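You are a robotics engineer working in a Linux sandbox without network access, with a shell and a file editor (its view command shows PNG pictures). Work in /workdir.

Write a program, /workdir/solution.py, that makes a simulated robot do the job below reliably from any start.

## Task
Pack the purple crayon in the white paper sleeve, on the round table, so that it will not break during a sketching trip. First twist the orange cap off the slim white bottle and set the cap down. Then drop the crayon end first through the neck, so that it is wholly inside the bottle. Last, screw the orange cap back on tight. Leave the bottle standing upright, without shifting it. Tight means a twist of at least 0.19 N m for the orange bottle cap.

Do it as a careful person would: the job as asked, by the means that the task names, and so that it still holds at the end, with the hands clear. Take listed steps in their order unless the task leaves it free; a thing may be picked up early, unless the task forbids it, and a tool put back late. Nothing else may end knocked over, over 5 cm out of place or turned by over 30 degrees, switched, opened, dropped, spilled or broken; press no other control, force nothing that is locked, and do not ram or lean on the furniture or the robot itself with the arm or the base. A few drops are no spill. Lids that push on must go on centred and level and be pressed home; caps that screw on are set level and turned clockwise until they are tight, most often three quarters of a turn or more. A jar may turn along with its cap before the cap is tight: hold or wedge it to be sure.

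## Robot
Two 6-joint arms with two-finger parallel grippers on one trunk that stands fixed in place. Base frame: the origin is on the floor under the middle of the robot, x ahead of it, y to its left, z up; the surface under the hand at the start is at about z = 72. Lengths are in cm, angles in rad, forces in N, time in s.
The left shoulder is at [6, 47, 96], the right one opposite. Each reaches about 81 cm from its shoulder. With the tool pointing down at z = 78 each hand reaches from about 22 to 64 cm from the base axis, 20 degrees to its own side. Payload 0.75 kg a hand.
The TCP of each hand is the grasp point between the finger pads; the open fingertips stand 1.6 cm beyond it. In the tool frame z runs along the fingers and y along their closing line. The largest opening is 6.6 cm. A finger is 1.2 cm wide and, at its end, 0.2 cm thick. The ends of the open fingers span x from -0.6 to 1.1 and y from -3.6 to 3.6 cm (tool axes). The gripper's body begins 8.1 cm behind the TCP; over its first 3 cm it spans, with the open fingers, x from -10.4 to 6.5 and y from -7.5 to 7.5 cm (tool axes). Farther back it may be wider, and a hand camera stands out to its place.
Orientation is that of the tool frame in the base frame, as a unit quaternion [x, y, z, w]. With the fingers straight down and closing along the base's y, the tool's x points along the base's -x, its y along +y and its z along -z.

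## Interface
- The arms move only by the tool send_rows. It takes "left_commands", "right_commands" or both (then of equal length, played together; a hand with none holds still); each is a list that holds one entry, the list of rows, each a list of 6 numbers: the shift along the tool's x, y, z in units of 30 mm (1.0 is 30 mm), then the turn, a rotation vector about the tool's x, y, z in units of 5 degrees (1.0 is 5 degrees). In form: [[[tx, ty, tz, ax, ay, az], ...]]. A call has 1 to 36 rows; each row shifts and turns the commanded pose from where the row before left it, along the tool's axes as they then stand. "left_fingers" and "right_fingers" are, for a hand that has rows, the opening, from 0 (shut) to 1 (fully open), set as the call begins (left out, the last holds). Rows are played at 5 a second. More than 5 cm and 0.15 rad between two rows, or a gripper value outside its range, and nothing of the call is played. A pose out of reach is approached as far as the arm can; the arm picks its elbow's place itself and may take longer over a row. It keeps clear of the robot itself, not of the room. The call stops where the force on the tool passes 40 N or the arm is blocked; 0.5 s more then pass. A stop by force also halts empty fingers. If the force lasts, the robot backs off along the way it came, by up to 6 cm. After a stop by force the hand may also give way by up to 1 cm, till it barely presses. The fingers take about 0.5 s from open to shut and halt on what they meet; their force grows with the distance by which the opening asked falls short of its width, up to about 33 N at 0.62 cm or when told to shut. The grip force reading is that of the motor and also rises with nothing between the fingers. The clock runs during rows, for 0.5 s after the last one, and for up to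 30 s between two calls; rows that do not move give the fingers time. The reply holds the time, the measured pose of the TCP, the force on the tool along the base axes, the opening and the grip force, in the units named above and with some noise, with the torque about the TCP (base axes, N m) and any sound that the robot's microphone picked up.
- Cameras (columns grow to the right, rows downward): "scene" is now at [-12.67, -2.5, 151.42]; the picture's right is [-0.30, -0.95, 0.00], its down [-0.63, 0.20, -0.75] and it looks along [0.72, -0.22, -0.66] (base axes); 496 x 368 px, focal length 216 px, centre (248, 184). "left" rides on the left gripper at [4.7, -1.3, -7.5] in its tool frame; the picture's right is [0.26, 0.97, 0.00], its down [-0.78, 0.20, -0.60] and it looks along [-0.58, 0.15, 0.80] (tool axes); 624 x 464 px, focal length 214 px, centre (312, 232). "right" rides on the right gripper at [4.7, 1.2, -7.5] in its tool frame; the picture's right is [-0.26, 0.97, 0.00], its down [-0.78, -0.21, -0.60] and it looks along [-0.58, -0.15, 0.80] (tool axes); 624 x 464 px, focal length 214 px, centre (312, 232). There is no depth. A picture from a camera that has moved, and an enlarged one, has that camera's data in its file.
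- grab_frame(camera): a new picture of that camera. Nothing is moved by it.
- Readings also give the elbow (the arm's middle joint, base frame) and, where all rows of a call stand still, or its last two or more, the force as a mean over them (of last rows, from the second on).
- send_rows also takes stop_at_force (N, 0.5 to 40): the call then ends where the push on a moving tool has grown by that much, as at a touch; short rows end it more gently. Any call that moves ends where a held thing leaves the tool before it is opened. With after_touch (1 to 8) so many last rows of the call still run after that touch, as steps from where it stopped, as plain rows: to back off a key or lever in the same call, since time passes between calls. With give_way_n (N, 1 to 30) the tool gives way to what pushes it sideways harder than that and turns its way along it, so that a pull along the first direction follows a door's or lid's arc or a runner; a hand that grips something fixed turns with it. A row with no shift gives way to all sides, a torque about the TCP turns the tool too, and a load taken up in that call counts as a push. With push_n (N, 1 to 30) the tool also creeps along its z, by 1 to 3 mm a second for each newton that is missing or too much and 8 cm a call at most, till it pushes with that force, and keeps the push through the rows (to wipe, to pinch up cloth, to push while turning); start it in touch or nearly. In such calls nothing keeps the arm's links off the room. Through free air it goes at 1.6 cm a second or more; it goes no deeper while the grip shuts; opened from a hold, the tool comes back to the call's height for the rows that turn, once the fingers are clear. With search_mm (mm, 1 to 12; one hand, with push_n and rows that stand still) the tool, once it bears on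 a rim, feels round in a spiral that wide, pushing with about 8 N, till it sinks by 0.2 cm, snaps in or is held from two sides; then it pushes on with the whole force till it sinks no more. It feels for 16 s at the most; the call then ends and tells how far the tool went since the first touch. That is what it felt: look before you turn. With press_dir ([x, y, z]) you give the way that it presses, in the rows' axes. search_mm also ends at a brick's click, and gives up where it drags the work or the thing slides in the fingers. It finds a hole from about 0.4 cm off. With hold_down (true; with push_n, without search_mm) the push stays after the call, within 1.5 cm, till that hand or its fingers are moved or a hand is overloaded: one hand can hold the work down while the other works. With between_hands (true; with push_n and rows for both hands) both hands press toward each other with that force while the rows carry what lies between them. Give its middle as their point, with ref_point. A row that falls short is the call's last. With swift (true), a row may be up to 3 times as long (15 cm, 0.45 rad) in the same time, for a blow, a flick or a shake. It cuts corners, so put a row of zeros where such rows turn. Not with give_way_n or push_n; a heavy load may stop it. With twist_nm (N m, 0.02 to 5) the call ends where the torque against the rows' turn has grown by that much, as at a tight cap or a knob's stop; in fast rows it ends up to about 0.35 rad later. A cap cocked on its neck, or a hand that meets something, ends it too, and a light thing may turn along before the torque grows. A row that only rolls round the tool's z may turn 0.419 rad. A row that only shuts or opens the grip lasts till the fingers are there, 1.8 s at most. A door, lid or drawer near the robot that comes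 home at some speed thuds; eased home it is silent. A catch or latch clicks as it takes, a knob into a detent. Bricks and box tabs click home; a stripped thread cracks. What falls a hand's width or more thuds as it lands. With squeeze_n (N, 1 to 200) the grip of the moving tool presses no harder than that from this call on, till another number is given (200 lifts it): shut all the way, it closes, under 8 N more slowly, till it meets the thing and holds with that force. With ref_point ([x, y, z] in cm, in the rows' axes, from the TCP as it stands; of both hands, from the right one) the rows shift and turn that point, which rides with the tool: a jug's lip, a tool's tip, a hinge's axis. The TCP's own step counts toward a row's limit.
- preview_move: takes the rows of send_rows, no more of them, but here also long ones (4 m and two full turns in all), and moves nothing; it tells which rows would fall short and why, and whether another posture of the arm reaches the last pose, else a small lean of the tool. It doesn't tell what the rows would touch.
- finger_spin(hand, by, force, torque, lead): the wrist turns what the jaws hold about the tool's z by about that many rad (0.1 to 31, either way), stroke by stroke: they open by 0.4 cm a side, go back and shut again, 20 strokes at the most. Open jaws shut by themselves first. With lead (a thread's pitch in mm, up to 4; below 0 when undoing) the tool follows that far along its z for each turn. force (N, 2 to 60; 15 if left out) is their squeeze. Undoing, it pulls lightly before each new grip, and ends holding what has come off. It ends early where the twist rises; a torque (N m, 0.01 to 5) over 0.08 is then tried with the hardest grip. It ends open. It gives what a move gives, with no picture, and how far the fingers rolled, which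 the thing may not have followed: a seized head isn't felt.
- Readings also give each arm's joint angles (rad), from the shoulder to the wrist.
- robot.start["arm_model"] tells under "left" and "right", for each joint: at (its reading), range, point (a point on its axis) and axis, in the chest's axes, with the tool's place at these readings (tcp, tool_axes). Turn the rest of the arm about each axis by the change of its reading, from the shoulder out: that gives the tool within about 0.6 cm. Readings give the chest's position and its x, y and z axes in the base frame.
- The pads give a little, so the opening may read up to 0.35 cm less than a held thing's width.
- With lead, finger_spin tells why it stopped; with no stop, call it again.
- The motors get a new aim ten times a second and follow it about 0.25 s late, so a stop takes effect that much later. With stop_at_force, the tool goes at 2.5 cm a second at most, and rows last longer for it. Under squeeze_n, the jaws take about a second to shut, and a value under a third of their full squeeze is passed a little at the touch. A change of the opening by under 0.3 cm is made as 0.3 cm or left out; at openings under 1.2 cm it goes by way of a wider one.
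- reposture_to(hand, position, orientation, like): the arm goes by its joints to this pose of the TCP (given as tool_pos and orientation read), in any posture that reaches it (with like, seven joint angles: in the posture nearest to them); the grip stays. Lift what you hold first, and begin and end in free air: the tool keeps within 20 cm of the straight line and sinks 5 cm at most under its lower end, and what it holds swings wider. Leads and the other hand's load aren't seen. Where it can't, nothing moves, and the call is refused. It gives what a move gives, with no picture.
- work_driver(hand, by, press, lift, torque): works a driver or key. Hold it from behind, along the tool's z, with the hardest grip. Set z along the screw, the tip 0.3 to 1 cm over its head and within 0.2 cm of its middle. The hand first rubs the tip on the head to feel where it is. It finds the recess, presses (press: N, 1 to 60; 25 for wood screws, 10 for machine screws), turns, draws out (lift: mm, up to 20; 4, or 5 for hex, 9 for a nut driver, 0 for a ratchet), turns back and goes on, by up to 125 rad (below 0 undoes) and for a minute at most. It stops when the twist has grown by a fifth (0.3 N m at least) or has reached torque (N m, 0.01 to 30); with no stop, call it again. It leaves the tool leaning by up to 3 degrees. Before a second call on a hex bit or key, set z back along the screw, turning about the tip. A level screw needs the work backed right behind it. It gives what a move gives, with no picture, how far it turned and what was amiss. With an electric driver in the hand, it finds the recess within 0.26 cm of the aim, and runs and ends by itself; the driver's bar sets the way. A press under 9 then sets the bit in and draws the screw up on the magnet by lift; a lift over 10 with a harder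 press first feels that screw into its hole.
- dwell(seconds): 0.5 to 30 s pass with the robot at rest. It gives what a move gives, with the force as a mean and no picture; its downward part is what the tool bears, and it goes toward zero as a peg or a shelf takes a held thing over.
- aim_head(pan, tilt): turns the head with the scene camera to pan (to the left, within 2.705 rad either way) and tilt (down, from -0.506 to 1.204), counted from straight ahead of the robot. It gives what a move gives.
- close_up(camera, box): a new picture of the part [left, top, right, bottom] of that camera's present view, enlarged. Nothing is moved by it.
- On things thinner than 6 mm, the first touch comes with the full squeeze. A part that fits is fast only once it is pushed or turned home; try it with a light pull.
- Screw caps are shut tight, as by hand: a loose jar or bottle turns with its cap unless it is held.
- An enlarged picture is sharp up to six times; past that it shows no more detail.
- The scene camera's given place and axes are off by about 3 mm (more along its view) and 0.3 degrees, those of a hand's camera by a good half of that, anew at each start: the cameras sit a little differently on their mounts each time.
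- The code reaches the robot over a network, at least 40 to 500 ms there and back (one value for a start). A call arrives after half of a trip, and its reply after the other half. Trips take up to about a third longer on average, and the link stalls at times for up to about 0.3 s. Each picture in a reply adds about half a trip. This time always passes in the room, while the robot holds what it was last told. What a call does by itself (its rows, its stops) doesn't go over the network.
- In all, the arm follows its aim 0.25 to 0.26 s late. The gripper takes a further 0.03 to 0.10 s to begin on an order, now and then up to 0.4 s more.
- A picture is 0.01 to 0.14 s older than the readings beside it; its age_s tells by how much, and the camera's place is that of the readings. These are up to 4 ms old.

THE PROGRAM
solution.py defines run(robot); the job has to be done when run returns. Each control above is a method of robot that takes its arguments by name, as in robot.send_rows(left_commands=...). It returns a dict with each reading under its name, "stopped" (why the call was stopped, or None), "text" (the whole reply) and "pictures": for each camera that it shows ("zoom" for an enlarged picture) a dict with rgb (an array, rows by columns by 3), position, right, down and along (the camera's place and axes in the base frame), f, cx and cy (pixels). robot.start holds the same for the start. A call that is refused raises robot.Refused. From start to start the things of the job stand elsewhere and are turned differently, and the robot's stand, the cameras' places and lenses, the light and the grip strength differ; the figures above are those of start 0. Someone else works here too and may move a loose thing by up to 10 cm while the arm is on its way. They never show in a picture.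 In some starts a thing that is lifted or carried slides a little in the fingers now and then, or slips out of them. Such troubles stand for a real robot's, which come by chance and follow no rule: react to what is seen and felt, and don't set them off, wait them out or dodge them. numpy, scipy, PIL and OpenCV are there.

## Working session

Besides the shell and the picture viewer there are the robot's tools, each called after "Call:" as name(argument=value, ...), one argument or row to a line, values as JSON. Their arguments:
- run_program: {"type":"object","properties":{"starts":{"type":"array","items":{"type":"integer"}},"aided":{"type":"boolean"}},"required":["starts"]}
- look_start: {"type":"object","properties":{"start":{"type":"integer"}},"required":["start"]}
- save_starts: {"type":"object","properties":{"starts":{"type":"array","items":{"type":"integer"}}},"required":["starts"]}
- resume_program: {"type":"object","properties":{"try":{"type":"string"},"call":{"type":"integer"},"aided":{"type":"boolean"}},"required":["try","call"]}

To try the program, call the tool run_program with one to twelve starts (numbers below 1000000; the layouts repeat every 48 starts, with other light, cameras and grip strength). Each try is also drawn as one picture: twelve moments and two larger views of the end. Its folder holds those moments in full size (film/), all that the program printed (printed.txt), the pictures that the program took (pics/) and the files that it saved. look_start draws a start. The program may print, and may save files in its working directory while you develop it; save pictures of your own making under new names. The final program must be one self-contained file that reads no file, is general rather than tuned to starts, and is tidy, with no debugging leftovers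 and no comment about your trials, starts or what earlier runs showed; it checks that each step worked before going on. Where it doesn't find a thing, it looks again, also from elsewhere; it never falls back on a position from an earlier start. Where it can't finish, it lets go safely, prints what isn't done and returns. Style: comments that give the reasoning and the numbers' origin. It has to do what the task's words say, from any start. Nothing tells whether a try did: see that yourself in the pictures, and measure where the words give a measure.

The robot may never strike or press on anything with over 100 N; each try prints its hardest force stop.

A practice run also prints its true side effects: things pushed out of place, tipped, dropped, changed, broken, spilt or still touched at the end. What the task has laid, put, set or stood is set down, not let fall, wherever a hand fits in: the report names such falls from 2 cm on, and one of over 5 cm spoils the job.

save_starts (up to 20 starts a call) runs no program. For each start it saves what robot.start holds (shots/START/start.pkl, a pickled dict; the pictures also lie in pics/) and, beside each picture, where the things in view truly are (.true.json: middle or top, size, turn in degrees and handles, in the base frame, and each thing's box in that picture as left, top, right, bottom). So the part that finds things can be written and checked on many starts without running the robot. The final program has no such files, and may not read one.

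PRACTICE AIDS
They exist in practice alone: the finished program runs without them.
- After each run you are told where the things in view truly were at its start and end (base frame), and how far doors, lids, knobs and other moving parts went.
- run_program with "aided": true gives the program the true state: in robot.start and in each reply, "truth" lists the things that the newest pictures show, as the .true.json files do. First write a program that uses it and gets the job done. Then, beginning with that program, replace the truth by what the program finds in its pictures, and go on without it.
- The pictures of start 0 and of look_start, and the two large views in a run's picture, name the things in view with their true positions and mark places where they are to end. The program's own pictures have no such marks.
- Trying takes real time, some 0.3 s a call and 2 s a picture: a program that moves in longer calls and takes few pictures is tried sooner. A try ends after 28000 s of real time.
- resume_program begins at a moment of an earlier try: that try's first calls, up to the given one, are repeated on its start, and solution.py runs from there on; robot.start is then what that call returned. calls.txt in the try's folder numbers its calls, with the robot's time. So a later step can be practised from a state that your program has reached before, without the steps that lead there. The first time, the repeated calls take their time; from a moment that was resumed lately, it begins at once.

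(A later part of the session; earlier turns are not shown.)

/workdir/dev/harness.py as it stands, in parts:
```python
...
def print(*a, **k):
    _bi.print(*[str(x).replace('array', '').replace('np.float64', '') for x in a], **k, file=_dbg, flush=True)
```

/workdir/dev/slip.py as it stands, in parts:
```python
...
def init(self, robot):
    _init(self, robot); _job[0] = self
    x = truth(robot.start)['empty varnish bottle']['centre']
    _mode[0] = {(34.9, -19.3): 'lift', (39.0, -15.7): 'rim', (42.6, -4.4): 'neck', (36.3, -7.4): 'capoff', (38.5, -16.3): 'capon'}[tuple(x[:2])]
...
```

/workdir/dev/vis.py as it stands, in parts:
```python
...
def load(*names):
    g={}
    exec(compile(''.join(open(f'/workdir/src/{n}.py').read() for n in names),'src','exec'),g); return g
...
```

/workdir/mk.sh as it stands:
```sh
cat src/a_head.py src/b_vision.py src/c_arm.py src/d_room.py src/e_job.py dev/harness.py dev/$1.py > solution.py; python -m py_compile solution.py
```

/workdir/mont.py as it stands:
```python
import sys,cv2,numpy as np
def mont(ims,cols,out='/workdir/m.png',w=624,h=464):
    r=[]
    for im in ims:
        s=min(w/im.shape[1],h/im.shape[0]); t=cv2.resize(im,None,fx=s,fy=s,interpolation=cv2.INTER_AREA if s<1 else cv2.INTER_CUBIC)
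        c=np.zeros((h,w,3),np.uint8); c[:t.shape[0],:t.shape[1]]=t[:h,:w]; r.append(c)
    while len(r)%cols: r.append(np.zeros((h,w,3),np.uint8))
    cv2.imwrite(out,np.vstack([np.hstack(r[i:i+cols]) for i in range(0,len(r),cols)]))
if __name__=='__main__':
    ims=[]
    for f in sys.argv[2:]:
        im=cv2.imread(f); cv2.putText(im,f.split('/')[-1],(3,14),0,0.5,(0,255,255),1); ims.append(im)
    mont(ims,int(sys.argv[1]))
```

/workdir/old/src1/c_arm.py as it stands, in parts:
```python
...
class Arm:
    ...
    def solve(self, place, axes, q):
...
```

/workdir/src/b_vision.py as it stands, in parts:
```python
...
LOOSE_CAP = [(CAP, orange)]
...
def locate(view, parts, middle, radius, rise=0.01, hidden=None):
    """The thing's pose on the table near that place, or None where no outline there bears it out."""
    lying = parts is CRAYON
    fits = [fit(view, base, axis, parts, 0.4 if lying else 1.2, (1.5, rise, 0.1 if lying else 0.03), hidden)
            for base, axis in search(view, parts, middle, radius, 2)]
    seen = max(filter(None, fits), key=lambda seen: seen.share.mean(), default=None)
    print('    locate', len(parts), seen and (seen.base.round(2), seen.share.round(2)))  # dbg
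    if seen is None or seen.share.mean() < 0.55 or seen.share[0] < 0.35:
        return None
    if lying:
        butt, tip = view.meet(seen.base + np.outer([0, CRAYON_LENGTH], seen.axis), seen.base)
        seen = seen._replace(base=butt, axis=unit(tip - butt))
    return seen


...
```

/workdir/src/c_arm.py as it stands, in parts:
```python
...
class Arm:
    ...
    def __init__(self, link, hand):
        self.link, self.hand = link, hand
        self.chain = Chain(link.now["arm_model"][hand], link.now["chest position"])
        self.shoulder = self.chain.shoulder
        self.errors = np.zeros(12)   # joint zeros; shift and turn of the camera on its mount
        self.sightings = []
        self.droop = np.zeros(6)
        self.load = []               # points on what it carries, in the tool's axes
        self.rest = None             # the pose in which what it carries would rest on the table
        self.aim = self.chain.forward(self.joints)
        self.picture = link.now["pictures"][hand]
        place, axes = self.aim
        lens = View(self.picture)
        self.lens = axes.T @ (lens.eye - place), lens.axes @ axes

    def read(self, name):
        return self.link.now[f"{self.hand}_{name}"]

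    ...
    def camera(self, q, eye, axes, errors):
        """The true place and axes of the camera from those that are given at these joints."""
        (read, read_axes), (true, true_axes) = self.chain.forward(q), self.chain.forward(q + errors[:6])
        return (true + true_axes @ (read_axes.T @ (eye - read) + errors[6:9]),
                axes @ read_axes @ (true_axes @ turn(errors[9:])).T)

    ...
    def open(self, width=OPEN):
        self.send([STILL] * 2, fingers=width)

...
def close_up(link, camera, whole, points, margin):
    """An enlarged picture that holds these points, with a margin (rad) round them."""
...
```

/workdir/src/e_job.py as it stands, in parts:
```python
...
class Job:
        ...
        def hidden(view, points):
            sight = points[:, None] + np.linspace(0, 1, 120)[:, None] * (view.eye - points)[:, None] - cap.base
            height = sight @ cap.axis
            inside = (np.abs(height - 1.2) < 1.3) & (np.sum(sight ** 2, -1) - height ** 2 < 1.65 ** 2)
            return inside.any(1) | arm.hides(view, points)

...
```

```bash
cd /workdir && for r in 041_start28 041_start9 041_start11 041_start5 041_start1; do echo "== $r"; grep -A3 "FORCED" runs/$r/dbg.txt | cut -c1-200; grep -E "^[a-z_]+: |CRASH|^Not|^The" runs/$r/dbg.txt | cut -c1-120; done; sed -n '/FORCED/,$p' runs/041_start5/dbg.txt | grep -v "travel\|settle\|sink" | cut -c1-170 | head -50
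```

```text
== 041_start28
FORCED DROP lift [33.06 -4.1  81.02]
   truth [('empty ', [35.0, -19.4, 79.5], -38.0, 0), ('orange', [44.1, -32.8, 73.2], 58.0, 0), ('crayon', [32.2, -5.1, 72.4], 65.0, 95)]
  travel left [-1.32  0.85  0.94  1.23  0.57 -1.37] stops 3 1.2 [4.  2.4 4.  4.  4. ]
  travel right [ 0.07 -0.01  1.95  0.71  1.39 -1.23] stops 2 1.5 [4. 4. 4. 4. 4.]
pack: the left fingers read 0.0 cm on a thing of 0.84 cm
The crayon is packed and the cap is tight.
== 041_start9
FORCED DROP rim [ 38.63 -14.77  93.82]
  #112 send_rows None ['heard: thud']
   truth [('empty ', [39.1, -15.7, 79.5], 90.0, 0), ('orange', [45.5, -29.4, 73.2], -172.0, 0), ('crayon', [38.8, -31.5, 72.4], -69.0, 47)]
    settle left [-0.14  0.62 -0.63] [ 0.02  0.89 -0.47]
pack: the left fingers read 0.0 cm on a thing of 0.84 cm
The crayon is packed and the cap is tight.
== 041_start11
FORCED DROP neck [42.13 -3.13 93.82]
  #116 send_rows None ['heard: thud']
   truth [('empty ', [42.5, -4.6, 79.5], -157.0, 0), ('orange', [49.0, -18.9, 73.2], -53.0, 0), ('crayon', [42.5, -4.7, 77.0], -153.0, 90)]
    settle left [-0.01  0.09 -0.22] [ 0.11 -0.04 -0.15]
pack: the left fingers read 0.0 cm on a thing of 0.84 cm
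The crayon is packed and the cap is tight.
== 041_start5
FORCED DROP capoff [34.47 -9.49 93.13]
  #70 send_rows None ['heard: thud']
   truth [('empty ', [36.3, -7.6, 79.5], 33.0, 1), ('orange', [29.8, -15.7, 73.6], 138.0, 90), ('crayon', [49.4, 8.6, 72.4], -103.0, 0)]
uncap: the right fingers read 0.0 cm on a thing of 3.1 cm
uncap: the right fingers read 0.0 cm on a thing of 3.1 cm
recap: the cap is not where it was
recap: the cap is not where it was
recap: the cap is not where it was
recap: the cap is not where it was
recap: the cap is not where it was
Not done: screw the cap on tight
== 041_start1
FORCED DROP capon [ 45.26 -29.74  79.72]
   truth [('empty ', [38.3, -15.8, 79.7], -170.0, 1), ('orange', [45.7, -29.5, 73.2], -88.0, 0), ('crayon', [38.4, -16.2, 77.2], 154.0, 90)]
  travel right [ 0.8   0.29  1.65 -0.04  1.15 -2.8 ] stops 3 1.2 [4.  1.9 1.8 4.  4. ]
recap: the right fingers read 0.0 cm on a thing of 3.1 cm
pack: the crayon is not where it was
recap: the right fingers read 0.0 cm on a thing of 3.1 cm
The crayon is packed and the cap is tight.
FORCED DROP capoff [34.47 -9.49 93.13]
  #70 send_rows None ['heard: thud']
   truth [('empty ', [36.3, -7.6, 79.5], 33.0, 1), ('orange', [29.8, -15.7, 73.6], 138.0, 90), ('crayon', [49.4, 8.6, 72.4], -103.0, 0)]
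uncap: the right fingers read 0.0 cm on a thing of 3.1 cm
    locate 2 (([36.57, -6.96, 72.  ]), ([0.  , 0.96]))
    locate 2 (([36.57, -6.97, 72.  ]), ([0.96, 0.7 ]))
    locate 1 None
    locate 1 (([ 30.09, -15.21,  72.  ]), ([0.24]))
    locate 1 (([70.32, 35.78, 72.  ]), ([0.36]))
    locate 1 (([24.25, 19.  , 72.  ]), ([0.34]))
    locate 1 (([ 30.07, -15.16,  72.  ]), ([0.21]))
    locate 1 (([ 67.74, -37.42,  72.  ]), ([0.46]))
    locate 1 (([ 82.49, -56.33,  72.  ]), ([0.32]))
    locate 1 (([70.31, 35.79, 72.  ]), ([0.36]))
    locate 1 (([34.47, 47.88, 72.  ]), ([0.42]))
    locate 1 (([68.88, 10.3 , 72.  ]), ([0.28]))
    locate 1 (([70.29, 35.75, 72.  ]), ([0.36]))
    locate 1 (([68.82, 10.34, 72.  ]), ([0.36]))
    locate 1 (([91.77, 22.85, 72.  ]), ([0.36]))
    locate 1 (([33.99, -4.13, 72.  ]), ([0.38]))
    locate 1 None
    locate 1 (([ 29.97, -15.45,  72.  ]), ([0.61]))
    locate 3 (([50.54, 13.82, 72.42]), ([0.9 , 0.94, 1.  ]))
== done take the cap off
    locate 2 (([36.56, -7.  , 72.  ]), ([0.  , 0.96]))
    locate 2 (([36.56, -6.99, 72.  ]), ([0.96, 0.94]))
    locate 3 (([50.54, 13.82, 72.42]), ([0.83, 0.97, 1.  ]))
    locate 2 (([36.56, -6.99, 72.  ]), ([0.  , 0.96]))
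    locate 2 (([36.56, -6.99, 72.  ]), ([0.96, 0.62]))
    locate 1 (([ 30.05, -15.06,  72.  ]), ([0.24]))
    locate 1 (([ 30.07, -15.11,  72.  ]), ([0.24]))
    locate 1 (([70.3 , 35.78, 72.  ]), ([0.36]))
    locate 1 (([68.81, 10.31, 72.  ]), ([0.28]))
    locate 1 (([ 30.07, -15.11,  72.  ]), ([0.24]))
    locate 1 (([ 67.44, -37.13,  72.  ]), ([0.62]))
    locate 3 (([50.54, 13.82, 72.42]), ([0.82, 0.97, 1.  ]))
grasp left 3.2285471525140435 6 -1 7.291470517764874
    locate 3 (([50.24, 13.87, 72.55]), ([0.86, 1.  , 1.  ]))
    locate 3 (([50.23, 13.87, 72.64]), ([0.86, 0.96, 1.  ]))
#130 crayon left t 138.7 pos [49.22  9.04 73.79] F [-15.6, 16.1, 4.0] M [-0.07, -0.01, 0.03] w 0.68 21.4 q [0.813, 1.091, 0.0, 0.867, -0.237, 1.134, -0.92]
   truth [('empty ', [36.4, -7.6, 79.5], 33.0, 0), ('crayon', [49.4, 8.6, 72.4], -103.0, 0)]
  watch (([-0.13,  0.33,  0.13]), ([0.76, 0.74]))
    held [0.   0.12 0.  ] [1.  1.  0.8]
  watch (([ 0.04, -0.15, -0.25]), ([0.9 , 0.88]))
    held [ 0.15 -0.12  0.  ] [1.   0.49 1.  ]
  in hand [[4.8, -0.0, 1.62], [-4.35, -0.0, 0.72]] -> [[4.52, -0.08, 1.74], [-4.62, -0.17, 0.78]] mid [0.02 0.01 9.52] lean [-0.8  0.3] cross 80
   truth [('empty ', [36.4, -7.6, 79.5], 33.0, 0), ('orange', [29.8, -15.7, 73.6], 138.0, 90), ('crayon', [36.5, -7.6, 96.5], 151.0, 90)]
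  watch (([ 0.1 , -0.12, -0.25]), ([0.83, 0.71]))
    held [-0.15  0.    0.  ] [1.   0.72 1.  ]
  watch (([-0.09,  0.3 ,  0.11]), ([0.67, 0.61]))
```

```bash
cd /workdir && python - <<'EOF'
import glob,re,numpy as np
for n in (1,2,3):
    v=[]
    for d in sorted(glob.glob('runs/03*')+glob.glob('runs/040*')):
        for b,s in re.findall(r'locate %d \(\(\[(.*?)\]\), \(\[(.*?)\]\)\)'%n,open(d+'/dbg.txt').read()):
            s=np.array(s.split(','),float); v.append((round(s.mean(),2),s.tolist(),d[5:],np.array(b.split(','),float).round().tolist()))
    v.sort(); print(n,len(v))
    w=[x for x in v if x[1][0]>=0.35 and x[0]>0.45]
    for x in w[:14]: print('  ',x)
EOF
```

```text
1 196
   (np.float64(0.82), [0.82], '031_start26', [39.0, -28.0, 72.0])
   (np.float64(0.82), [0.82], '033_start51', [55.0, -28.0, 71.0])
   (np.float64(0.83), [0.83], '031_start20', [56.0, -27.0, 72.0])
   (np.float64(0.85), [0.85], '031_start25', [46.0, -33.0, 72.0])
   (np.float64(0.85), [0.85], '033_start27', [53.0, -28.0, 72.0])
   (np.float64(0.85), [0.85], '033_start33', [45.0, -25.0, 72.0])
   (np.float64(0.85), [0.85], '035_start29', [42.0, -30.0, 72.0])
   (np.float64(0.85), [0.85], '037_start0', [38.0, -25.0, 72.0])
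   (np.float64(0.85), [0.85], '038_start53', [46.0, -19.0, 72.0])
   (np.float64(0.86), [0.86], '031_start10', [45.0, -30.0, 72.0])
   (np.float64(0.86), [0.86], '036_start75', [38.0, -26.0, 72.0])
   (np.float64(0.86), [0.86], '037_start50', [46.0, -32.0, 72.0])
   (np.float64(0.86), [0.86], '040_start61', [52.0, -23.0, 72.0])
   (np.float64(0.87), [0.87], '032_start24', [47.0, -30.0, 72.0])
2 1049
   (np.float64(0.6), [0.61, 0.59], '031_start23', [57.0, -12.0, 72.0])
   (np.float64(0.65), [0.7, 0.6], '031_start23', [57.0, -12.0, 72.0])
   (np.float64(0.68), [0.98, 0.38], '038_start53', [36.0, -7.0, 72.0])
   (np.float64(0.69), [0.74, 0.64], '033_start32', [44.0, -3.0, 72.0])
   (np.float64(0.69), [0.74, 0.64], '033_start32', [45.0, -3.0, 72.0])
   (np.float64(0.69), [0.98, 0.4], '037_start53', [36.0, -8.0, 72.0])
   (np.float64(0.7), [0.71, 0.7], '033_start32', [45.0, -7.0, 72.0])
   (np.float64(0.7), [1.0, 0.4], '033_start54', [40.0, -11.0, 72.0])
   (np.float64(0.72), [0.76, 0.68], '037_start0', [54.0, -12.0, 72.0])
   (np.float64(0.72), [1.0, 0.44], '033_start32', [45.0, -7.0, 72.0])
   (np.float64(0.74), [0.79, 0.68], '037_start0', [54.0, -12.0, 72.0])
   (np.float64(0.74), [0.98, 0.5], '037_start53', [36.0, -8.0, 72.0])
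   (np.float64(0.74), [0.98, 0.5], '038_start53', [36.0, -7.0, 72.0])
   (np.float64(0.74), [1.0, 0.48], '033_start54', [40.0, -11.0, 72.0])
3 382
   (np.float64(0.48), [0.43, 1.0, 0.0], '033_start29', [32.0, -11.0, 72.0])
   (np.float64(0.5), [0.5, 1.0, 0.0], '033_start28', [33.0, -15.0, 72.0])
   (np.float64(0.65), [0.78, 0.97, 0.2], '037_start53', [55.0, 12.0, 72.0])
   (np.float64(0.69), [0.75, 1.0, 0.33], '030_start4', [42.0, 9.0, 72.0])
   (np.float64(0.74), [0.64, 0.97, 0.6], '037_start53', [55.0, 12.0, 72.0])
   (np.float64(0.74), [0.89, 1.0, 0.33], '037_start53', [55.0, 12.0, 72.0])
   (np.float64(0.75), [0.64, 0.94, 0.67], '037_start0', [35.0, -0.0, 72.0])
   (np.float64(0.76), [0.7, 0.97, 0.6], '037_start53', [52.0, 12.0, 72.0])
   (np.float64(0.76), [0.7, 1.0, 0.57], '040_start123', [54.0, 6.0, 72.0])
   (np.float64(0.76), [0.71, 1.0, 0.57], '031_start8', [47.0, 20.0, 72.0])
   (np.float64(0.76), [0.89, 1.0, 0.4], '031_start25', [41.0, -8.0, 72.0])
   (np.float64(0.77), [0.5, 0.97, 0.83], '030_start16', [43.0, 8.0, 72.0])
   (np.float64(0.77), [0.6, 1.0, 0.71], '037_start50', [35.0, 6.0, 72.0])
   (np.float64(0.77), [0.75, 1.0, 0.56], '033_start28', [33.0, -14.0, 72.0])
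```

```bash
cd /workdir && python - <<'EOF'
p='src/b_vision.py'; s=open(p).read()
s=s.replace("    if seen is None or seen.share.mean() < 0.55 or seen.share[0] < 0.35:","    if seen is None or seen.share.mean() < (0.72 if parts is LOOSE_CAP else 0.55) or seen.share[0] < 0.35:")
open(p,'w').write(s)
import json,glob,numpy as np,pickle
rows=[]
for i in range(34):
    t=json.load(open(glob.glob(f'shots/{i}/pics/*scene.true.json')[0]))
    t=t if isinstance(t,list) else t.get('things',t)
    b=next(x for x in t if x['name']=='empty varnish bottle'); c=np.array(b.get('centre') or b.get('middle'))
    rows.append((round(np.hypot(c[0]-6,c[1]-47),1),round(np.hypot(c[0]-6,c[1]+47),1),i,c[:2].tolist()))
for r in sorted(rows): print(*r)
st=pickle.load(open('shots/0/start.pkl','rb')); print(st['arm_model']['left'])
EOF
sh mk.sh full; cp -r src old/src_0600
```

```text
54.2 66.5 15 [43.6, 7.9]
61.9 51.6 12 [37.6, -6.2]
62.3 49.9 5 [36.3, -7.4]
63.1 56.2 11 [42.6, -4.4]
63.3 57.8 32 [44.1, -3.5]
63.8 45.8 22 [33.7, -10.5]
65.5 63.9 33 [50.4, -1.1]
67.8 50.7 13 [41.5, -10.8]
68.7 63.5 31 [52.4, -3.6]
69.2 53.1 17 [44.5, -10.5]
69.7 43.9 10 [36.7, -15.6]
69.9 43.3 19 [36.3, -16.0]
70.9 40.5 29 [34.2, -18.0]
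70.9 45.5 9 [39.0, -15.7]
71.2 44.7 1 [38.5, -16.3]
72.3 40.0 28 [34.9, -19.3]
73.2 63.3 6 [55.2, -7.2]
74.2 42.7 4 [38.8, -19.6]
75.6 62.2 20 [55.9, -9.8]
76.3 51.6 21 [47.9, -16.8]
76.3 59.4 0 [54.2, -12.2]
76.9 57.6 7 [53.1, -13.8]
77.5 42.6 25 [40.7, -22.3]
77.6 45.9 24 [43.7, -20.8]
77.8 53.4 26 [50.2, -17.0]
78.1 43.0 2 [41.4, -22.6]
78.1 61.2 23 [56.6, -12.5]
78.4 57.1 8 [53.5, -15.4]
79.2 51.5 27 [49.4, -19.2]
81.0 47.1 14 [46.6, -23.1]
84.5 45.7 16 [47.0, -26.9]
85.6 62.0 30 [61.1, -18.5]
87.6 55.1 18 [56.4, -24.7]
89.5 56.9 3 [58.6, -25.4]
{'at': [1.0725, 0.46112, 0.0, 0.80477, 0.00087, 1.88845, 1.07146], 'range': [[-3.05433, 3.05433], [-1.81514, 1.22173], [0.0, 0.0], [0.03491, 3.10669], [-3.05433, 3.05433], [-1.8326, 2.19911], [-3.05433, 3.05433]], 'point': [[6.0, 47.0, -4.81], [6.0, 47.0, 0.0], [6.0, 47.0, 0.0], [14.93, 30.59, 24.22], [24.05, 13.83, 30.22], [28.61, 5.45, 33.22], [28.54, 5.57, 22.75]], 'axis': [[0.0, 0.0, -1.0], [0.8784, 0.478, 0.0], [0.0, 0.0, 0.0], [0.8784, 0.478, 0.0], [-0.4559, 0.8379, -0.3002], [0.8785, 0.4777, -0.0008], [0.0068, -0.0108, 0.9999]], 'slides': [False, False, False, False, False, False, False], 'tcp': [28.48, 5.67, 13.25], 'tool_axes': [[-1.0, 0.0005, 0.006], [0.0005, 0.9999, 0.0108], [-0.006, 0.0108, -0.9999]]}
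```

```bash
cd /workdir && cat > src/a_head.py <<'EOF'
"""Pack the purple crayon in the slim white bottle: cap off, crayon in, cap on tight.

One hand holds the bottle from the side while the other turns the cap from above, with its last
joint alone. Both hands have to reach the bottle for that, since it turns along unless it is held.
Where they do not, the bottle is carried to the nearest place where they do, and put back last.

The arms are soft and their readings are off by degrees, while the cap has only 0.2 cm of play on
the neck. So each arm first learns its errors by looking at the bottle, its commands allow for sag
and friction, and every close fit is measured with a hand's camera. Bottle, cap and crayon are
round about one axis, so one outline fit finds them all.

Each step begins by clearing the hands and looking anew; one that goes wrong is simply begun again.
Lengths are in cm, forces in N, torques in N m, angles in rad unless they are said to be degrees.
"""
from collections import namedtuple
from itertools import product

import cv2
import numpy as np
from scipy.optimize import least_squares
from scipy.spatial import cKDTree
from scipy.spatial.distance import cdist
from scipy.spatial.transform import Rotation

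norm = np.linalg.norm
UP = np.array([0.0, 0.0, 1.0])
TABLE = 72.0   # the table's height, from the task

# The things' profiles as (length along the axis, radius), measured in enlarged pictures.
BODY = np.array([(0, 1.35), (0.15, 1.5), (12.2, 1.5), (13.2, 1.1)])
NECK = np.array([(13.2, 1.1), (15.0, 1.1)])
CAP = np.array([(0, 1.55), (2.3, 1.55), (2.4, 1.45)])
BUTT = np.array([(0, 0.4), (0.5, 0.4)])
SLEEVE = np.array([(0.5, 0.425), (7.45, 0.425)])
POINT = np.array([(7.45, 0.4), (7.8, 0.4), (9.2, 0.16)])
CAP_SEAT, RIM = 13.4, 15.0   # the tight cap's lower edge and the neck's rim, over the bottle's foot
BOTTLE_WIDTH, CAP_WIDTH = 3.0, 3.1
CRAYON_LENGTH, CRAYON_RADIUS = 9.2, 0.42


# ---------------------------------------------------------------- geometry

def unit(v):
    return np.asarray(v, float) / norm(v)


def turn(rotvec):
    return cv2.Rodrigues(np.asarray(rotvec, float))[0]


def rotvec(matrix):
    return Rotation.from_matrix(matrix).as_rotvec()


def about_z(a):
    return np.array([[np.cos(a), -np.sin(a), 0], [np.sin(a), np.cos(a), 0], [0, 0, 1]])


def about_y(a):
    return np.array([[np.cos(a), 0, np.sin(a)], [0, 1, 0], [-np.sin(a), 0, np.cos(a)]])


def frame(z, x):
    """Axes (as columns) with z as given and x as near to the given one as can be."""
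    z = unit(z)
    x = unit(x - z * np.dot(x, z))
    return np.column_stack([x, np.cross(z, x), z])


def square_to(axis):
    """Two unit vectors square to the axis and to each other."""
    return frame(axis, np.eye(3)[np.argmin(np.abs(axis))]).T[:2]


def bend(a, b):
    """The smallest rotation that takes direction a to direction b."""
    cross = np.cross(unit(a), unit(b))
    return turn(cross / max(norm(cross), 1e-9) * np.arctan2(norm(cross), unit(a) @ unit(b)))


def degrees_between(a, b):
    return np.degrees(np.arccos(np.clip(unit(a) @ unit(b), -1, 1)))


def around(middle, radius, step):
    """A square grid of places on the table."""
    grid = np.mgrid[-radius:radius:step, -radius:radius:step].reshape(2, -1).T
    return np.insert(middle[:2] + grid, 2, TABLE, axis=1)


def rings(base, axis, profile, count=72):
    """Points on the surface that a profile sweeps about its axis."""
    phi = np.arange(count) * 2 * np.pi / count
    circle = np.column_stack([np.cos(phi), np.sin(phi)]) @ square_to(axis)
    return np.vstack([base + s * axis + r * circle for s, r in profile])


def bottle_points(foot):
    return rings(foot, UP, [(0, 1.5), (16, 1.5)], 8)


def crayon_ends(base, axis):
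    return base + np.outer([0, CRAYON_LENGTH], axis)


def crayon_middle(crayon):
    return crayon.base + crayon.axis * CRAYON_LENGTH / 2
EOF
cat > src/b_vision.py <<'EOF'


# ---------------------------------------------------------------- pictures

# A fitted pose; for each part, the share of its outline that lies on an edge; the pose's covariance.
Seen = namedtuple("Seen", "base axis share doubt")


class View:
    """A picture with its pinhole camera."""

    def __init__(self, picture):
        self.rgb = np.asarray(picture["rgb"], np.float32)
        self.eye = np.asarray(picture["position"], float)
        self.axes = np.array([picture["right"], picture["down"], picture["along"]], float)
        self.f = picture["f"]
        self.centre = np.array([picture["cx"], picture["cy"]]) - 0.5   # pixel centres are whole numbers
        self.size = np.array(self.rgb.shape[1::-1])
        self.given = None   # of a hand's camera: the joints, and its place and axes before any correction

    def pixel(self, points):
        local = (np.asarray(points) - self.eye) @ self.axes.T
        return self.centre + self.f * local[..., :2] / np.maximum(local[..., 2:], 0.5)

    def ray(self, uv):
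        flat = (np.asarray(uv) - self.centre) / self.f
        return np.concatenate([flat, np.ones_like(flat[..., :1])], -1) @ self.axes

    def meet(self, points, place, normal=UP):
        """Where the lines of sight through these points meet the plane through that place."""
        sight = points - self.eye
        return self.eye + sight * ((place - self.eye) @ normal / (sight @ normal))[..., None]

    def between(self, points, count=120):
        """Places along the way from each of these points to the camera."""
        return points[:, None] + np.linspace(0, 1, count)[:, None] * (self.eye - points)[:, None]

    def scale(self, point):
        """Pixels per cm at that point."""
        return self.f / max((point - self.eye) @ self.axes[2], 0.5)

    def holds(self, uv, margin=0):
        return np.all((uv >= margin) & (uv <= self.size - 1 - margin), -1)

    def sample(self, uv, image=None):
        image = self.rgb if image is None else image
        count = uv.size // 2
        sheet = np.resize(np.float32(uv), (count // 1024 + 1, 1024, 2))   # remap takes neither long nor empty maps
        out = cv2.remap(image, sheet, None, cv2.INTER_LINEAR, borderMode=cv2.BORDER_REPLICATE)
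        return out.reshape(-1, *image.shape[2:])[:count].reshape(uv.shape[:-1] + image.shape[2:])


# Colours are ratios of channels, so that sun and shade look alike; the added numbers tame the grain
# in the dark. Each is high on its thing and low on the blue cloth.

def pale(rgb):
    r, g, b = np.moveaxis(rgb, -1, 0)
    return np.minimum((r + 8) / (0.6 * g + 0.4 * b + 8), 1.1)


def orange(rgb):
    r, g, b = np.moveaxis(rgb, -1, 0)
    return np.clip((np.minimum(r, 2.0 * g) - b) / (r + 25), 0, 0.7)


def purple(rgb):
    r, g, b = np.moveaxis(rgb, -1, 0)
    return np.clip(np.minimum(r - 0.9 * g, b - np.maximum(g, 0.6 * r)) / (g + 30), -0.1, 0.3)


# A thing is a list of parts (profile, colour); the part that tells it from others comes first.
CAPPED = [(CAP + [CAP_SEAT, 0], orange), (BODY, pale)]
UNCAPPED = [(BODY, pale), (NECK, pale)]
LOOSE_CAP = [(CAP, orange)]
CRAYON = [(POINT, purple), (SLEEVE, pale), (BUTT, purple)]


def outline(view, base, axis, parts, hidden):
    """Points on the visible outline, 5 pixels apart: places, outward normals in the picture, part numbers.

    hidden(view, points), if given, tells which points something else covers.
    """
    found = []
    for number, (profile, _) in enumerate(parts):
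        points = rings(base, axis, profile)
        hull = cv2.convexHull(view.pixel(points).astype(np.float32), returnPoints=False)[:, 0]
        points = points[np.append(hull, hull[0])]
        side = np.diff(view.pixel(points), axis=0)
        length = np.maximum(norm(side, axis=1), 1e-6)
        ends = np.append(0, np.cumsum(length))
        at = np.linspace(0, ends[-1], min(int(ends[-1] / 5) + 1, 400), endpoint=False)
        i = np.searchsorted(ends, at, side="right") - 1
        share = (at - ends[i]) / length[i]
        depth = np.maximum((points - view.eye) @ view.axes[2], 0.5)
        share = share * depth[i] / (share * depth[i] + (1 - share) * depth[i + 1])   # undo the perspective
        place = points[i] + share[:, None] * (points[i + 1] - points[i])
        normal = np.column_stack([side[i, 1], -side[i, 0]]) / length[i, None]
        seen = view.holds(view.pixel(place), 4)
        if hidden is not None:
            seen &= ~hidden(view, place)
        # the thing's other parts cover a point where its line of sight passes through them
        sight = view.between(place, 150) - base
        height = sight @ axis
        radius = norm(sight - height[..., None] * axis, axis=-1)
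        for other, (shape, _) in enumerate(parts):
            if other != number:
                seen &= ~np.any(radius < np.interp(height, *shape.T, left=-1, right=-1) + 0.04, 1)
        found.append((place[seen], normal[seen], np.full(seen.sum(), number)))
    return [np.concatenate(column) for column in zip(*found)]


def find_edges(view, uv, normal, look, reach):
    """Along each normal: how far out the thing's colour ends, how clear that edge is, the colour inside it."""
    steps = np.arange(-int(reach) - 5, int(reach) + 6)
    tangent = normal[:, ::-1] * [-1, 1]
    strip = np.mean([view.sample(uv[:, None] + steps[:, None] * normal[:, None] + k * tangent[:, None])
                     for k in (-1.5, -0.5, 0.5, 1.5)], 0)
    inner = (strip[:, 2:-8] + strip[:, 3:-7]) / 2   # 2 to 3 pixels to either side, clear of the edge's blur
    outer = (strip[:, 7:-3] + strip[:, 8:-2]) / 2
    contrast = look(inner) - look(outer)
    if look is pale:
        # against the fingers or burnt-out cloth, white stands out by its brightness alone
        step = np.abs(np.log((inner.mean(-1) + 8) / (outer.mean(-1) + 8)))
        contrast = np.maximum(contrast, np.minimum(0.25 * step, 0.13) * (pale(inner) > 0.92))
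    slope = norm(strip[:, 6:-4] - strip[:, 4:-6], axis=-1)
    rows = np.arange(len(uv))
    score = np.maximum(contrast, 0) * np.sqrt(slope)
    best = np.argmax(score * (1 - 0.3 * (steps[5:-5] / max(reach, 1)) ** 2), 1)   # of like edges, the nearer
    # to a fraction of a pixel: the middle of the step from the inner to the outer colour
    change = (inner - outer)[rows, best]
    near = strip[rows[:, None], best[:, None] + np.arange(2, 9)]
    fall = np.maximum(-np.diff(np.einsum("nkc,nc->nk", near, change), axis=1), 0) ** 2 + 1e-9
    offset = steps[5:-5][best] + fall @ np.arange(-2.5, 3) / fall.sum(1)
    return offset, contrast[rows, best], inner[rows, best]


def fit(view, base, axis, parts, reach=0.6, free=(2.0, 2.0, 0.1), hidden=None):
    """Refine a thing's pose on its outline; None if too little of that is in sight.

    reach is how far (cm) edges are sought at first; it shrinks from round to round. free is how
    far the given pose may be wrong: sideways, in height and in direction.
    """
    base0, axis0 = base, axis
    prior = np.diag(1 / np.square([free[0], free[0], free[1], free[2], free[2]]))
    pixels = reach * view.scale(base + axis * np.mean([p[:, 0].mean() for p, _ in parts]))
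    for reach in np.maximum(pixels * np.array([1, 0.7, 0.4, 0.2, 0.1, 0.05]), 3):
        place, normal, part = outline(view, base, axis, parts, hidden)
        if len(place) < 10:
            return None
        uv = view.pixel(place)
        offset, weight = np.zeros((2, len(place)))
        for number, (_, look) in enumerate(parts):
            mine = part == number
            if mine.any():
                offset[mine], contrast, colour = find_edges(view, uv[mine], normal[mine], look, reach)
                bright = (colour[:, 0] > 0.4 * np.median(colour[:, 0])) | (look is purple)   # not a black finger
                weight[mine] = np.clip((contrast - 0.03) / 0.12, 0, 1) * bright
        across = square_to(axis)
        moves = [np.broadcast_to(e, place.shape) for e in np.eye(3)]
        moves += [np.outer((place - base) @ axis, e) - np.outer((place - base) @ e, axis) for e in across]
        jac = np.column_stack([np.sum((view.pixel(place + 1e-3 * m) - uv) * normal, 1) / 1e-3 for m in moves])
        back = np.append(base0 - base, across @ (axis0 - axis))
        step = np.zeros(5)
        # least squares, with an edge good to 2 pixels, and stray edges counting less and less
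        for width in np.geomspace(reach, max(reach / 6, 0.7), 8):
            w = weight / (1 + ((offset - jac @ step) / width) ** 2) ** 2
            info = jac.T @ (w[:, None] * jac) / 4 + prior
            step = np.linalg.solve(info, jac.T @ (w * offset) / 4 + prior @ back)
        base, axis = base + step[:3], unit(axis + step[3:] @ across)
    good = (weight > 0.3) & (np.abs(offset - jac @ step) < 1.5)
    share = np.array([good[part == k].mean() if np.any(part == k) else 0 for k in range(len(parts))])
    return Seen(base, axis, share, np.linalg.inv(info))


def snap(view, base, axis, parts, swing, hidden):
    """A first pose for the fit, where the camera may point wrong by that swing and be rolled by 0.1."""
    place, normal, part = outline(view, base, axis, parts, hidden)
    if len(place) < 10:
        return base, axis
    thin = slice(None, None, len(place) // 120 + 1)
    place, normal, part = place[thin], normal[thin], part[thin]
    middle = place.mean(0)
    blur = max(1.5, 0.2 * min(p[:, 1].max() for p, _ in parts) * view.scale(middle))
    slopes = []
    for _, look in parts:
        smooth = cv2.GaussianBlur(look(view.rgb).astype(np.float32), (0, 0), blur)
        slopes.append(np.dstack(np.gradient(smooth)[::-1]) * blur * 2.5)   # so scaled, an edge reads its contrast
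    along = unit(middle - view.eye)
    grid = np.arange(-swing, swing + 1e-6, max(blur / view.f, swing / 25))
    pairs = np.stack(np.meshgrid(grid, grid), -1).reshape(-1, 2)
    best = (-np.inf, None)
    for roll in np.linspace(-0.1, 0.1, 7):
        turns = Rotation.from_rotvec(pairs @ square_to(along) + roll * along).as_matrix()
        uv = view.pixel(view.eye + np.einsum("kij,nj->kni", turns, place - view.eye))
        score = np.zeros(len(turns))
        for number, slope in enumerate(slopes):
            mine = part == number
            if mine.any():
                edge = -np.sum(view.sample(uv[:, mine], slope) * normal[mine], -1)
                score += np.sum(np.clip(edge, -0.05, 0.2) * view.holds(uv[:, mine]), 1)
        score *= 1 - 0.1 * np.sum(pairs ** 2, 1) / swing ** 2
        if score.max() > best[0]:
            best = score.max(), turns[score.argmax()]
    return view.eye + best[1] @ (base - view.eye), best[1] @ axis


def stripes(view, parts, bases, axes):
    """For many poses at once: how much more each part has its colour than what lies to both its sides."""
    side = np.cross(axes, bases - view.eye)
    side /= norm(side, axis=1, keepdims=True)
    scores = []
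    for profile, look in parts:
        image = look(view.rgb).astype(np.float32)
        s = np.linspace(profile[0, 0] + 0.1, profile[-1, 0] - 0.1, 7)
        middle = bases[:, None] + s[:, None] * axes[:, None]
        out = np.interp(s, *profile.T)[:, None] * side[:, None]
        core = view.sample(view.pixel(middle), image)
        halves = [np.minimum(core, view.sample(view.pixel(middle + 0.5 * k * out), image))
                  - view.sample(view.pixel(middle + k * (1.2 * out + 0.35 * side[:, None])), image) for k in (-1, 1)]
        scores.append(np.clip(np.minimum(*halves), -0.1, 0.3).mean(1))
    return np.mean(scores, 0)


def search(view, parts, middle, radius, count):
    """The likeliest poses on the table round that place, 3 cm apart at least. The crayon lies, the rest stand."""
    lying = parts is CRAYON
    axes = [about_z(yaw)[:, 0] for yaw in np.radians(np.arange(0, 360, 3))] if lying else [UP]
    found = []
    for profile, look in [part for part in parts if part[1] is parts[0][1]]:
        # only poses that put the part's middle on a pixel of its colour are tried
        along = profile[:, 0].mean()
        seeds = around(middle, radius, 0.25) + (CRAYON_RADIUS if lying else along) * UP
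        seeds = seeds[view.holds(view.pixel(seeds))]
        column, row = view.pixel(seeds).round().astype(int).T
        seeds = seeds[look(view.rgb[row, column]) > (0.8 if look is pale else 0.12)]
        found += [np.hstack([seeds - along * axis, np.broadcast_to(axis, seeds.shape)]) for axis in axes]
    poses = np.vstack(found)
    if not len(poses):
        return []
    score = stripes(view, parts, poses[:, :3], poses[:, 3:])
    best = []
    while len(best) < count and score.max() > 0.05:
        pose = poses[score.argmax()]
        best.append((pose[:3], pose[3:]))
        score[norm(poses[:, :3] - pose[:3], axis=1) < 3] = 0
    return best


def locate(view, parts, middle, radius, rise=0.01, hidden=None):
    """The thing's pose on the table near that place, or None where no outline there bears it out.

    rise is how far the camera's height may be wrong.
    """
    lying = parts is CRAYON
    fits = [fit(view, base, axis, parts, 0.4 if lying else 1.2, (1.5, rise, 0.1 if lying else 0.03), hidden)
            for base, axis in search(view, parts, middle, radius, 2)]
    seen = max(filter(None, fits), key=lambda seen: seen.share.mean(), default=None)
    print('    locate', len(parts), seen and (seen.base.round(2), seen.share.round(2)))  # dbg
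    # the loose cap has only one part, and paint tubes share its colour: more of its outline has to fit
    if seen is None or seen.share.mean() < (0.72 if parts is LOOSE_CAP else 0.55) or seen.share[0] < 0.35:
        return None
    if lying:
        butt, tip = view.meet(crayon_ends(seen.base, seen.axis), seen.base)   # it lies level
        seen = seen._replace(base=butt, axis=unit(tip - butt))
    return seen


def locate_held(view, ends, pivot, hidden):
    """The hanging crayon's ends, as far as one picture tells; it may have slid, or swivelled about the pivot."""
    axis = unit(ends[1] - ends[0])
    facing = frame(axis, pivot - view.eye)[:, 0]
    slide, aside, swivel = np.mgrid[-3:3.1:0.15, -1.2:1.3:0.12, -0.6:0.61:0.03].reshape(3, -1, 1)
    spins = Rotation.from_rotvec(swivel * facing)
    bases = pivot + spins.apply(ends[0] - pivot + slide * axis + aside * np.cross(axis, facing))
    axes = spins.apply(axis)
    change = norm(np.hstack([slide, 2 * aside, 5 * swivel]), axis=1)
    best = np.argmax(stripes(view, CRAYON, bases, axes) - 0.01 * change)   # of like poses, the least changed
    seen = fit(view, bases[best], axes[best], CRAYON, 0.25, (0.3, 0.3, 0.05), hidden)
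    print('    held', np.hstack([slide, aside, swivel])[best].round(2), seen and seen.share.round(2))  # dbg
    if seen is None or seen.share.sum() < 1.0 and seen.share[1] < 0.55:
        return None
    # where neither end shows (one in the neck, one in a glare), nothing speaks for a slide
    back = (ends[0] - seen.base) @ seen.axis * (seen.share[::2].max() < 0.45)
    return crayon_ends(seen.base + back * seen.axis, seen.axis)


def crayon_inside(view, foot):
    """Whether a look down the neck shows the crayon's upper end: a faint circle of its width in the dark."""
    top = foot + (CRAYON_LENGTH - 0.5) * UP
    shade = cv2.GaussianBlur(np.log(view.rgb.mean(2) + 8), (0, 0), 1.5)
    slope = np.dstack(np.gradient(shade)[::-1])
    grid = np.mgrid[-1.2:1.2:0.025, -1.2:1.2:0.025, 0:1].reshape(3, -1).T
    middles = view.pixel(top + grid[norm(grid, axis=1) < 1.2])
    phi = np.arange(48) * np.pi / 24
    outward = np.column_stack([np.cos(phi), np.sin(phi)])
    scores = []
    for radius in np.arange(0.36, 0.44, 0.02) * view.scale(top):
        edge = view.sample(middles[:, None] + radius * outward, slope)
        across, along = np.sum(edge * outward, -1), np.sum(edge * outward[:, ::-1] * [-1, 1], -1)
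        scores.append(np.mean((np.abs(across) > 3 * np.abs(along)) & (np.abs(across) > 0.015), 1).max())
    print('    inside', np.round(scores, 2))  # dbg
    return max(scores) > 0.62   # grain and the neck's own, wider rings fit about half of such a circle at most
EOF
cat > src/d_room.py <<'EOF'


# ---------------------------------------------------------------- the table

class Scene:
    """The head's camera. Its picture of the bottle fixes the frame that both arms are calibrated to."""

    MIDDLE = np.array([46.0, 0.0, TABLE])   # of the stretch of table that the arms reach

    def __init__(self, link):
        self.link = link
        self.whole = View(link.now["pictures"]["scene"])
        self.bare = self.solid = None
        self.centre = self.MIDDLE

    def zoom(self, points, margin=0.02):
        return close_up(self.link, "scene", self.whole, np.asarray(points), margin)

    def find_near(self, parts, place, radius=11):
        """Look round that place; unless told otherwise, as far as someone may have moved the thing (10 cm)."""
        return locate(self.zoom([place + 4 * UP]), parts, place, radius)

    def find(self, parts, last=None):
        """Look where the thing was last, then over the table's middle, its sides and its far part."""
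        seen = None if last is None else self.find_near(parts, last)
        if seen:
            return seen
        for shift in [(0, 0, 0), (0, -35, 0), (0, 35, 0), (20, 0, 0)]:
            view = self.zoom(self.MIDDLE + shift + list(product((-22, 22), (-34, 34), (0, 8))), 0)
            for base, axis in search(view, parts, self.MIDDLE, 50, 3):
                seen = self.find_near(parts, base + (parts is CRAYON) * axis * CRAYON_LENGTH / 2, 7)
                if seen:
                    return seen
        return None

    def survey(self, known):
        """Map the bare cloth, and the room that things other than the known ones (point sets) may fill."""
        view = self.whole = View(self.link("grab_frame", camera="scene")["pictures"]["scene"])
        rgb = cv2.GaussianBlur(view.rgb, (0, 0), 0.8)
        cloth = np.uint8(pale(rgb) < np.interp(rgb[..., 1], (170, 245), (0.84, 1.02)))   # sunlit cloth burns out
        patches = cv2.morphologyEx(cloth, cv2.MORPH_OPEN, np.ones((3, 3)))
        _, labels, _, centres = cv2.connectedComponentsWithStats(patches)
        table = 1 + np.bincount(labels[view.size[1] // 3:].ravel())[1:].argmax()   # the largest patch near by
        top = cv2.fillConvexPoly(0 * cloth, cv2.convexHull(cv2.findNonZero(np.uint8(labels == table))), 1)
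        self.bare = cv2.distanceTransform(top & cloth, cv2.DIST_L2, 5)
        self.centre = view.meet(view.eye + view.ray(centres[table]), TABLE * UP)
        for points in known:
            hull = cv2.convexHull(np.int32(view.pixel(points).round()))
            cv2.polylines(cv2.fillConvexPoly(cloth, hull, 1), [hull], True, 1, 6)
        # a thing may stand wherever the cloth is hidden, and be as tall as no cloth shows behind it;
        # the table's ragged hem is left out, and nothing on it is taller than the brushes (27 cm)
        cells = around(self.MIDDLE, 45, 1.0)
        cells = cells[view.sample(view.pixel(cells), cv2.erode(top, np.ones((27, 27)))) > 0]
        columns = cells[:, None] + np.arange(28)[:, None] * UP
        filled = np.cumprod(view.sample(view.pixel(columns), np.float32(cloth)) < 0.5, 1) > 0
        self.solid = cKDTree(columns[filled & filled[:, 4:5]])   # under 4 cm: glints, or below the hand's body

    def room_at(self, places):
        """How far the cloth is bare round these places on the table."""
        uv = self.whole.pixel(places)
        return self.whole.sample(uv, self.bare) / self.whole.scale(self.MIDDLE) * self.whole.holds(uv)

    def gap(self, points):
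        """The least distance from these points to the other things on the table, up to 5 cm."""
        if self.solid is None:
            return 5.0
        return min(self.solid.query(points, distance_upper_bound=5)[0].min(), 5.0)
EOF
grep -n "inside" runs/03*/dbg.txt | awk -F'inside' '{print $2}' | tr -d '[]' | awk '{m=0; for(i=1;i<=NF;i++) if($i>m) m=$i; print m}' | sort | head -8; ls dev; grep -ln "crayon_inside" dev/*.py
```

```text
0.83
0.85
0.9
0.92
0.94
0.94
0.94
0.96
an1.py
an10.py
an11.py
an12.py
an13.py
an14.py
an15.py
an16.py
an17.py
an18.py
an19.py
an2.py
an20.py
an21.py
an22.py
an23.py
an24.py
an25.py
an26.py
an3.py
an30.py
an31.py
an32.py
an33.py
an34.py
an4.py
an40.py
an41.py
an42.py
an43.py
an44.py
an5.py
an6.py
an7.py
an8.py
an9.py
base.py
body.py
brief.sh
cal.pkl
drawin.py
e1.py
e10.py
e11.py
e12.py
e13.py
e14.py
e15.py
e2.py
e3.py
e4.py
e5.py
e6.py
e7.py
e8.py
e9.py
edges.py
full.py
harness.py
kin.py
layouts.pkl
rerun.py
rim.py
show.py
slip.py
sum.sh
vis.py
dev/an22.py
```

```bash
cd /workdir && cat dev/an22.py | head -30; cat dev/vis.py | head -30; timeout 200 python dev/an22.py 2>&1 | tail -40
```

```text
from vis import *
g=load('a_head','b_vision')
ims=[]
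for run,n in [('023_start0',182),('023_start1',121),('023_start3',137),('023_start6',145),('024_start0',110),('024_start2',112),('024_start9',108),('024_start7',111)]:
    log=pickle.load(open(f'/workdir/runs/{run}/log.pkl','rb')); r=log[n][3]
    v=g['View'](r['pictures']['zoom']); T={t['name']:t for t in r['truth']}
    foot=np.array(T['empty varnish bottle']['centre'])*[1,1,0]+[0,0,72]
    # recentre on the dark hole
    d=cv2.GaussianBlur(v.rgb.mean(2),(0,0),12); y,x=np.unravel_index(d[80:-80,100:-100].argmin(),d[80:-80,100:-100].shape); y+=80;x+=100
    m=(v.rgb.mean(2)<d[y,x]+18); n_,lab=cv2.connectedComponents(cv2.morphologyEx(np.uint8(m),cv2.MORPH_OPEN,np.ones((5,5)))); yy,xx=np.nonzero(lab==lab[y,x]); x,y=xx.mean(),yy.mean()
    p=v.meet(v.eye+v.ray([x,y]),np.array([0,0,85.2])); foot=p*[1,1,0]+[0,0,72]
    print(run,v.f,v.eye-foot); g['crayon_inside'](v,foot)
    x,y=int(x),int(y); c=v.rgb[y-90:y+90,x-90:x+90,::-1]
    ims.append(np.uint8(np.clip(c*5,0,255)))
mont(ims,4,w=360,h=360)
import sys,pickle,numpy as np,cv2
sys.path.insert(0,'/workdir')
from mont import mont
np.set_printoptions(suppress=True,precision=3,linewidth=200)
def load(*names):
    g={}
    exec(compile(''.join(open(f'/workdir/src/{n}.py').read() for n in names),'src','exec'),g); return g
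def draw(view,r,txt=''):
    im=np.ascontiguousarray(view.rgb[:,:,::-1].astype(np.uint8))
    if r is not None:
        uv,n,off,w,good=r.dbg[:5]
        for u,nn,o,ww,g in zip(uv,n,off,w,good):
            cv2.circle(im,tuple(((u+(nn*o if g else 0))*16).astype(int)),16,(0,255,0) if g else (0,0,255),-1,cv2.LINE_AA,4)
    cv2.putText(im,txt,(3,14),0,0.5,(0,255,255),1)
    return im
def pics(run):
    return [(tag,c,p,r) for name,tag,k,r in pickle.load(open(f'/workdir/runs/{run}/log.pkl','rb')) for c,p in r.get('pictures',{}).items()]

class R0:
    Refused=RuntimeError
def replay(run,g):
    log=pickle.load(open(f'/workdir/runs/{run}/log.pkl','rb'))
    rb=R0(); rb.start=log[0][3]; link=g['Link'](rb); arms={h:g['Arm'](link,h) for h in ('left','right')}
    def it():
        for i,(name,_,k,r) in enumerate(log[1:],1):
            link.now.update({a:c for a,c in r.items() if c is not None})
            yield i,name,k,r
    return link,arms,{t['name']:t for t in rb.start.get('truth',[])},it()
023_start0 1270.4 [ 0.114 -0.161 30.82 ]
    inside [0.98 1.   0.94 0.9  0.92]
023_start1 1270.4 [-1.103 -0.187 30.89 ]
    inside [0.85 0.98 1.   1.   0.75]
023_start3 1281.4 [-0.216 -1.039 31.46 ]
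    inside [0.9  0.9  0.94 0.88 0.75]
023_start6 1281.4 [-0.368  0.661 30.52 ]
    inside [1.   1.   0.94 0.94 0.92]
024_start0 1281.4 [ 0.151 -0.148 31.06 ]
    inside [0.52 0.52 0.46 0.46 0.48]
024_start2 1281.4 [-0.22   0.026 31.03 ]
    inside [0.42 0.42 0.4  0.42 0.42]
024_start9 1270.4 [ 0.055  0.361 30.87 ]
    inside [0.35 0.38 0.4  0.4  0.4 ]
024_start7 1281.4 [ 0.222 -0.161 31.01 ]
    inside [0.4  0.4  0.44 0.4  0.42]
```

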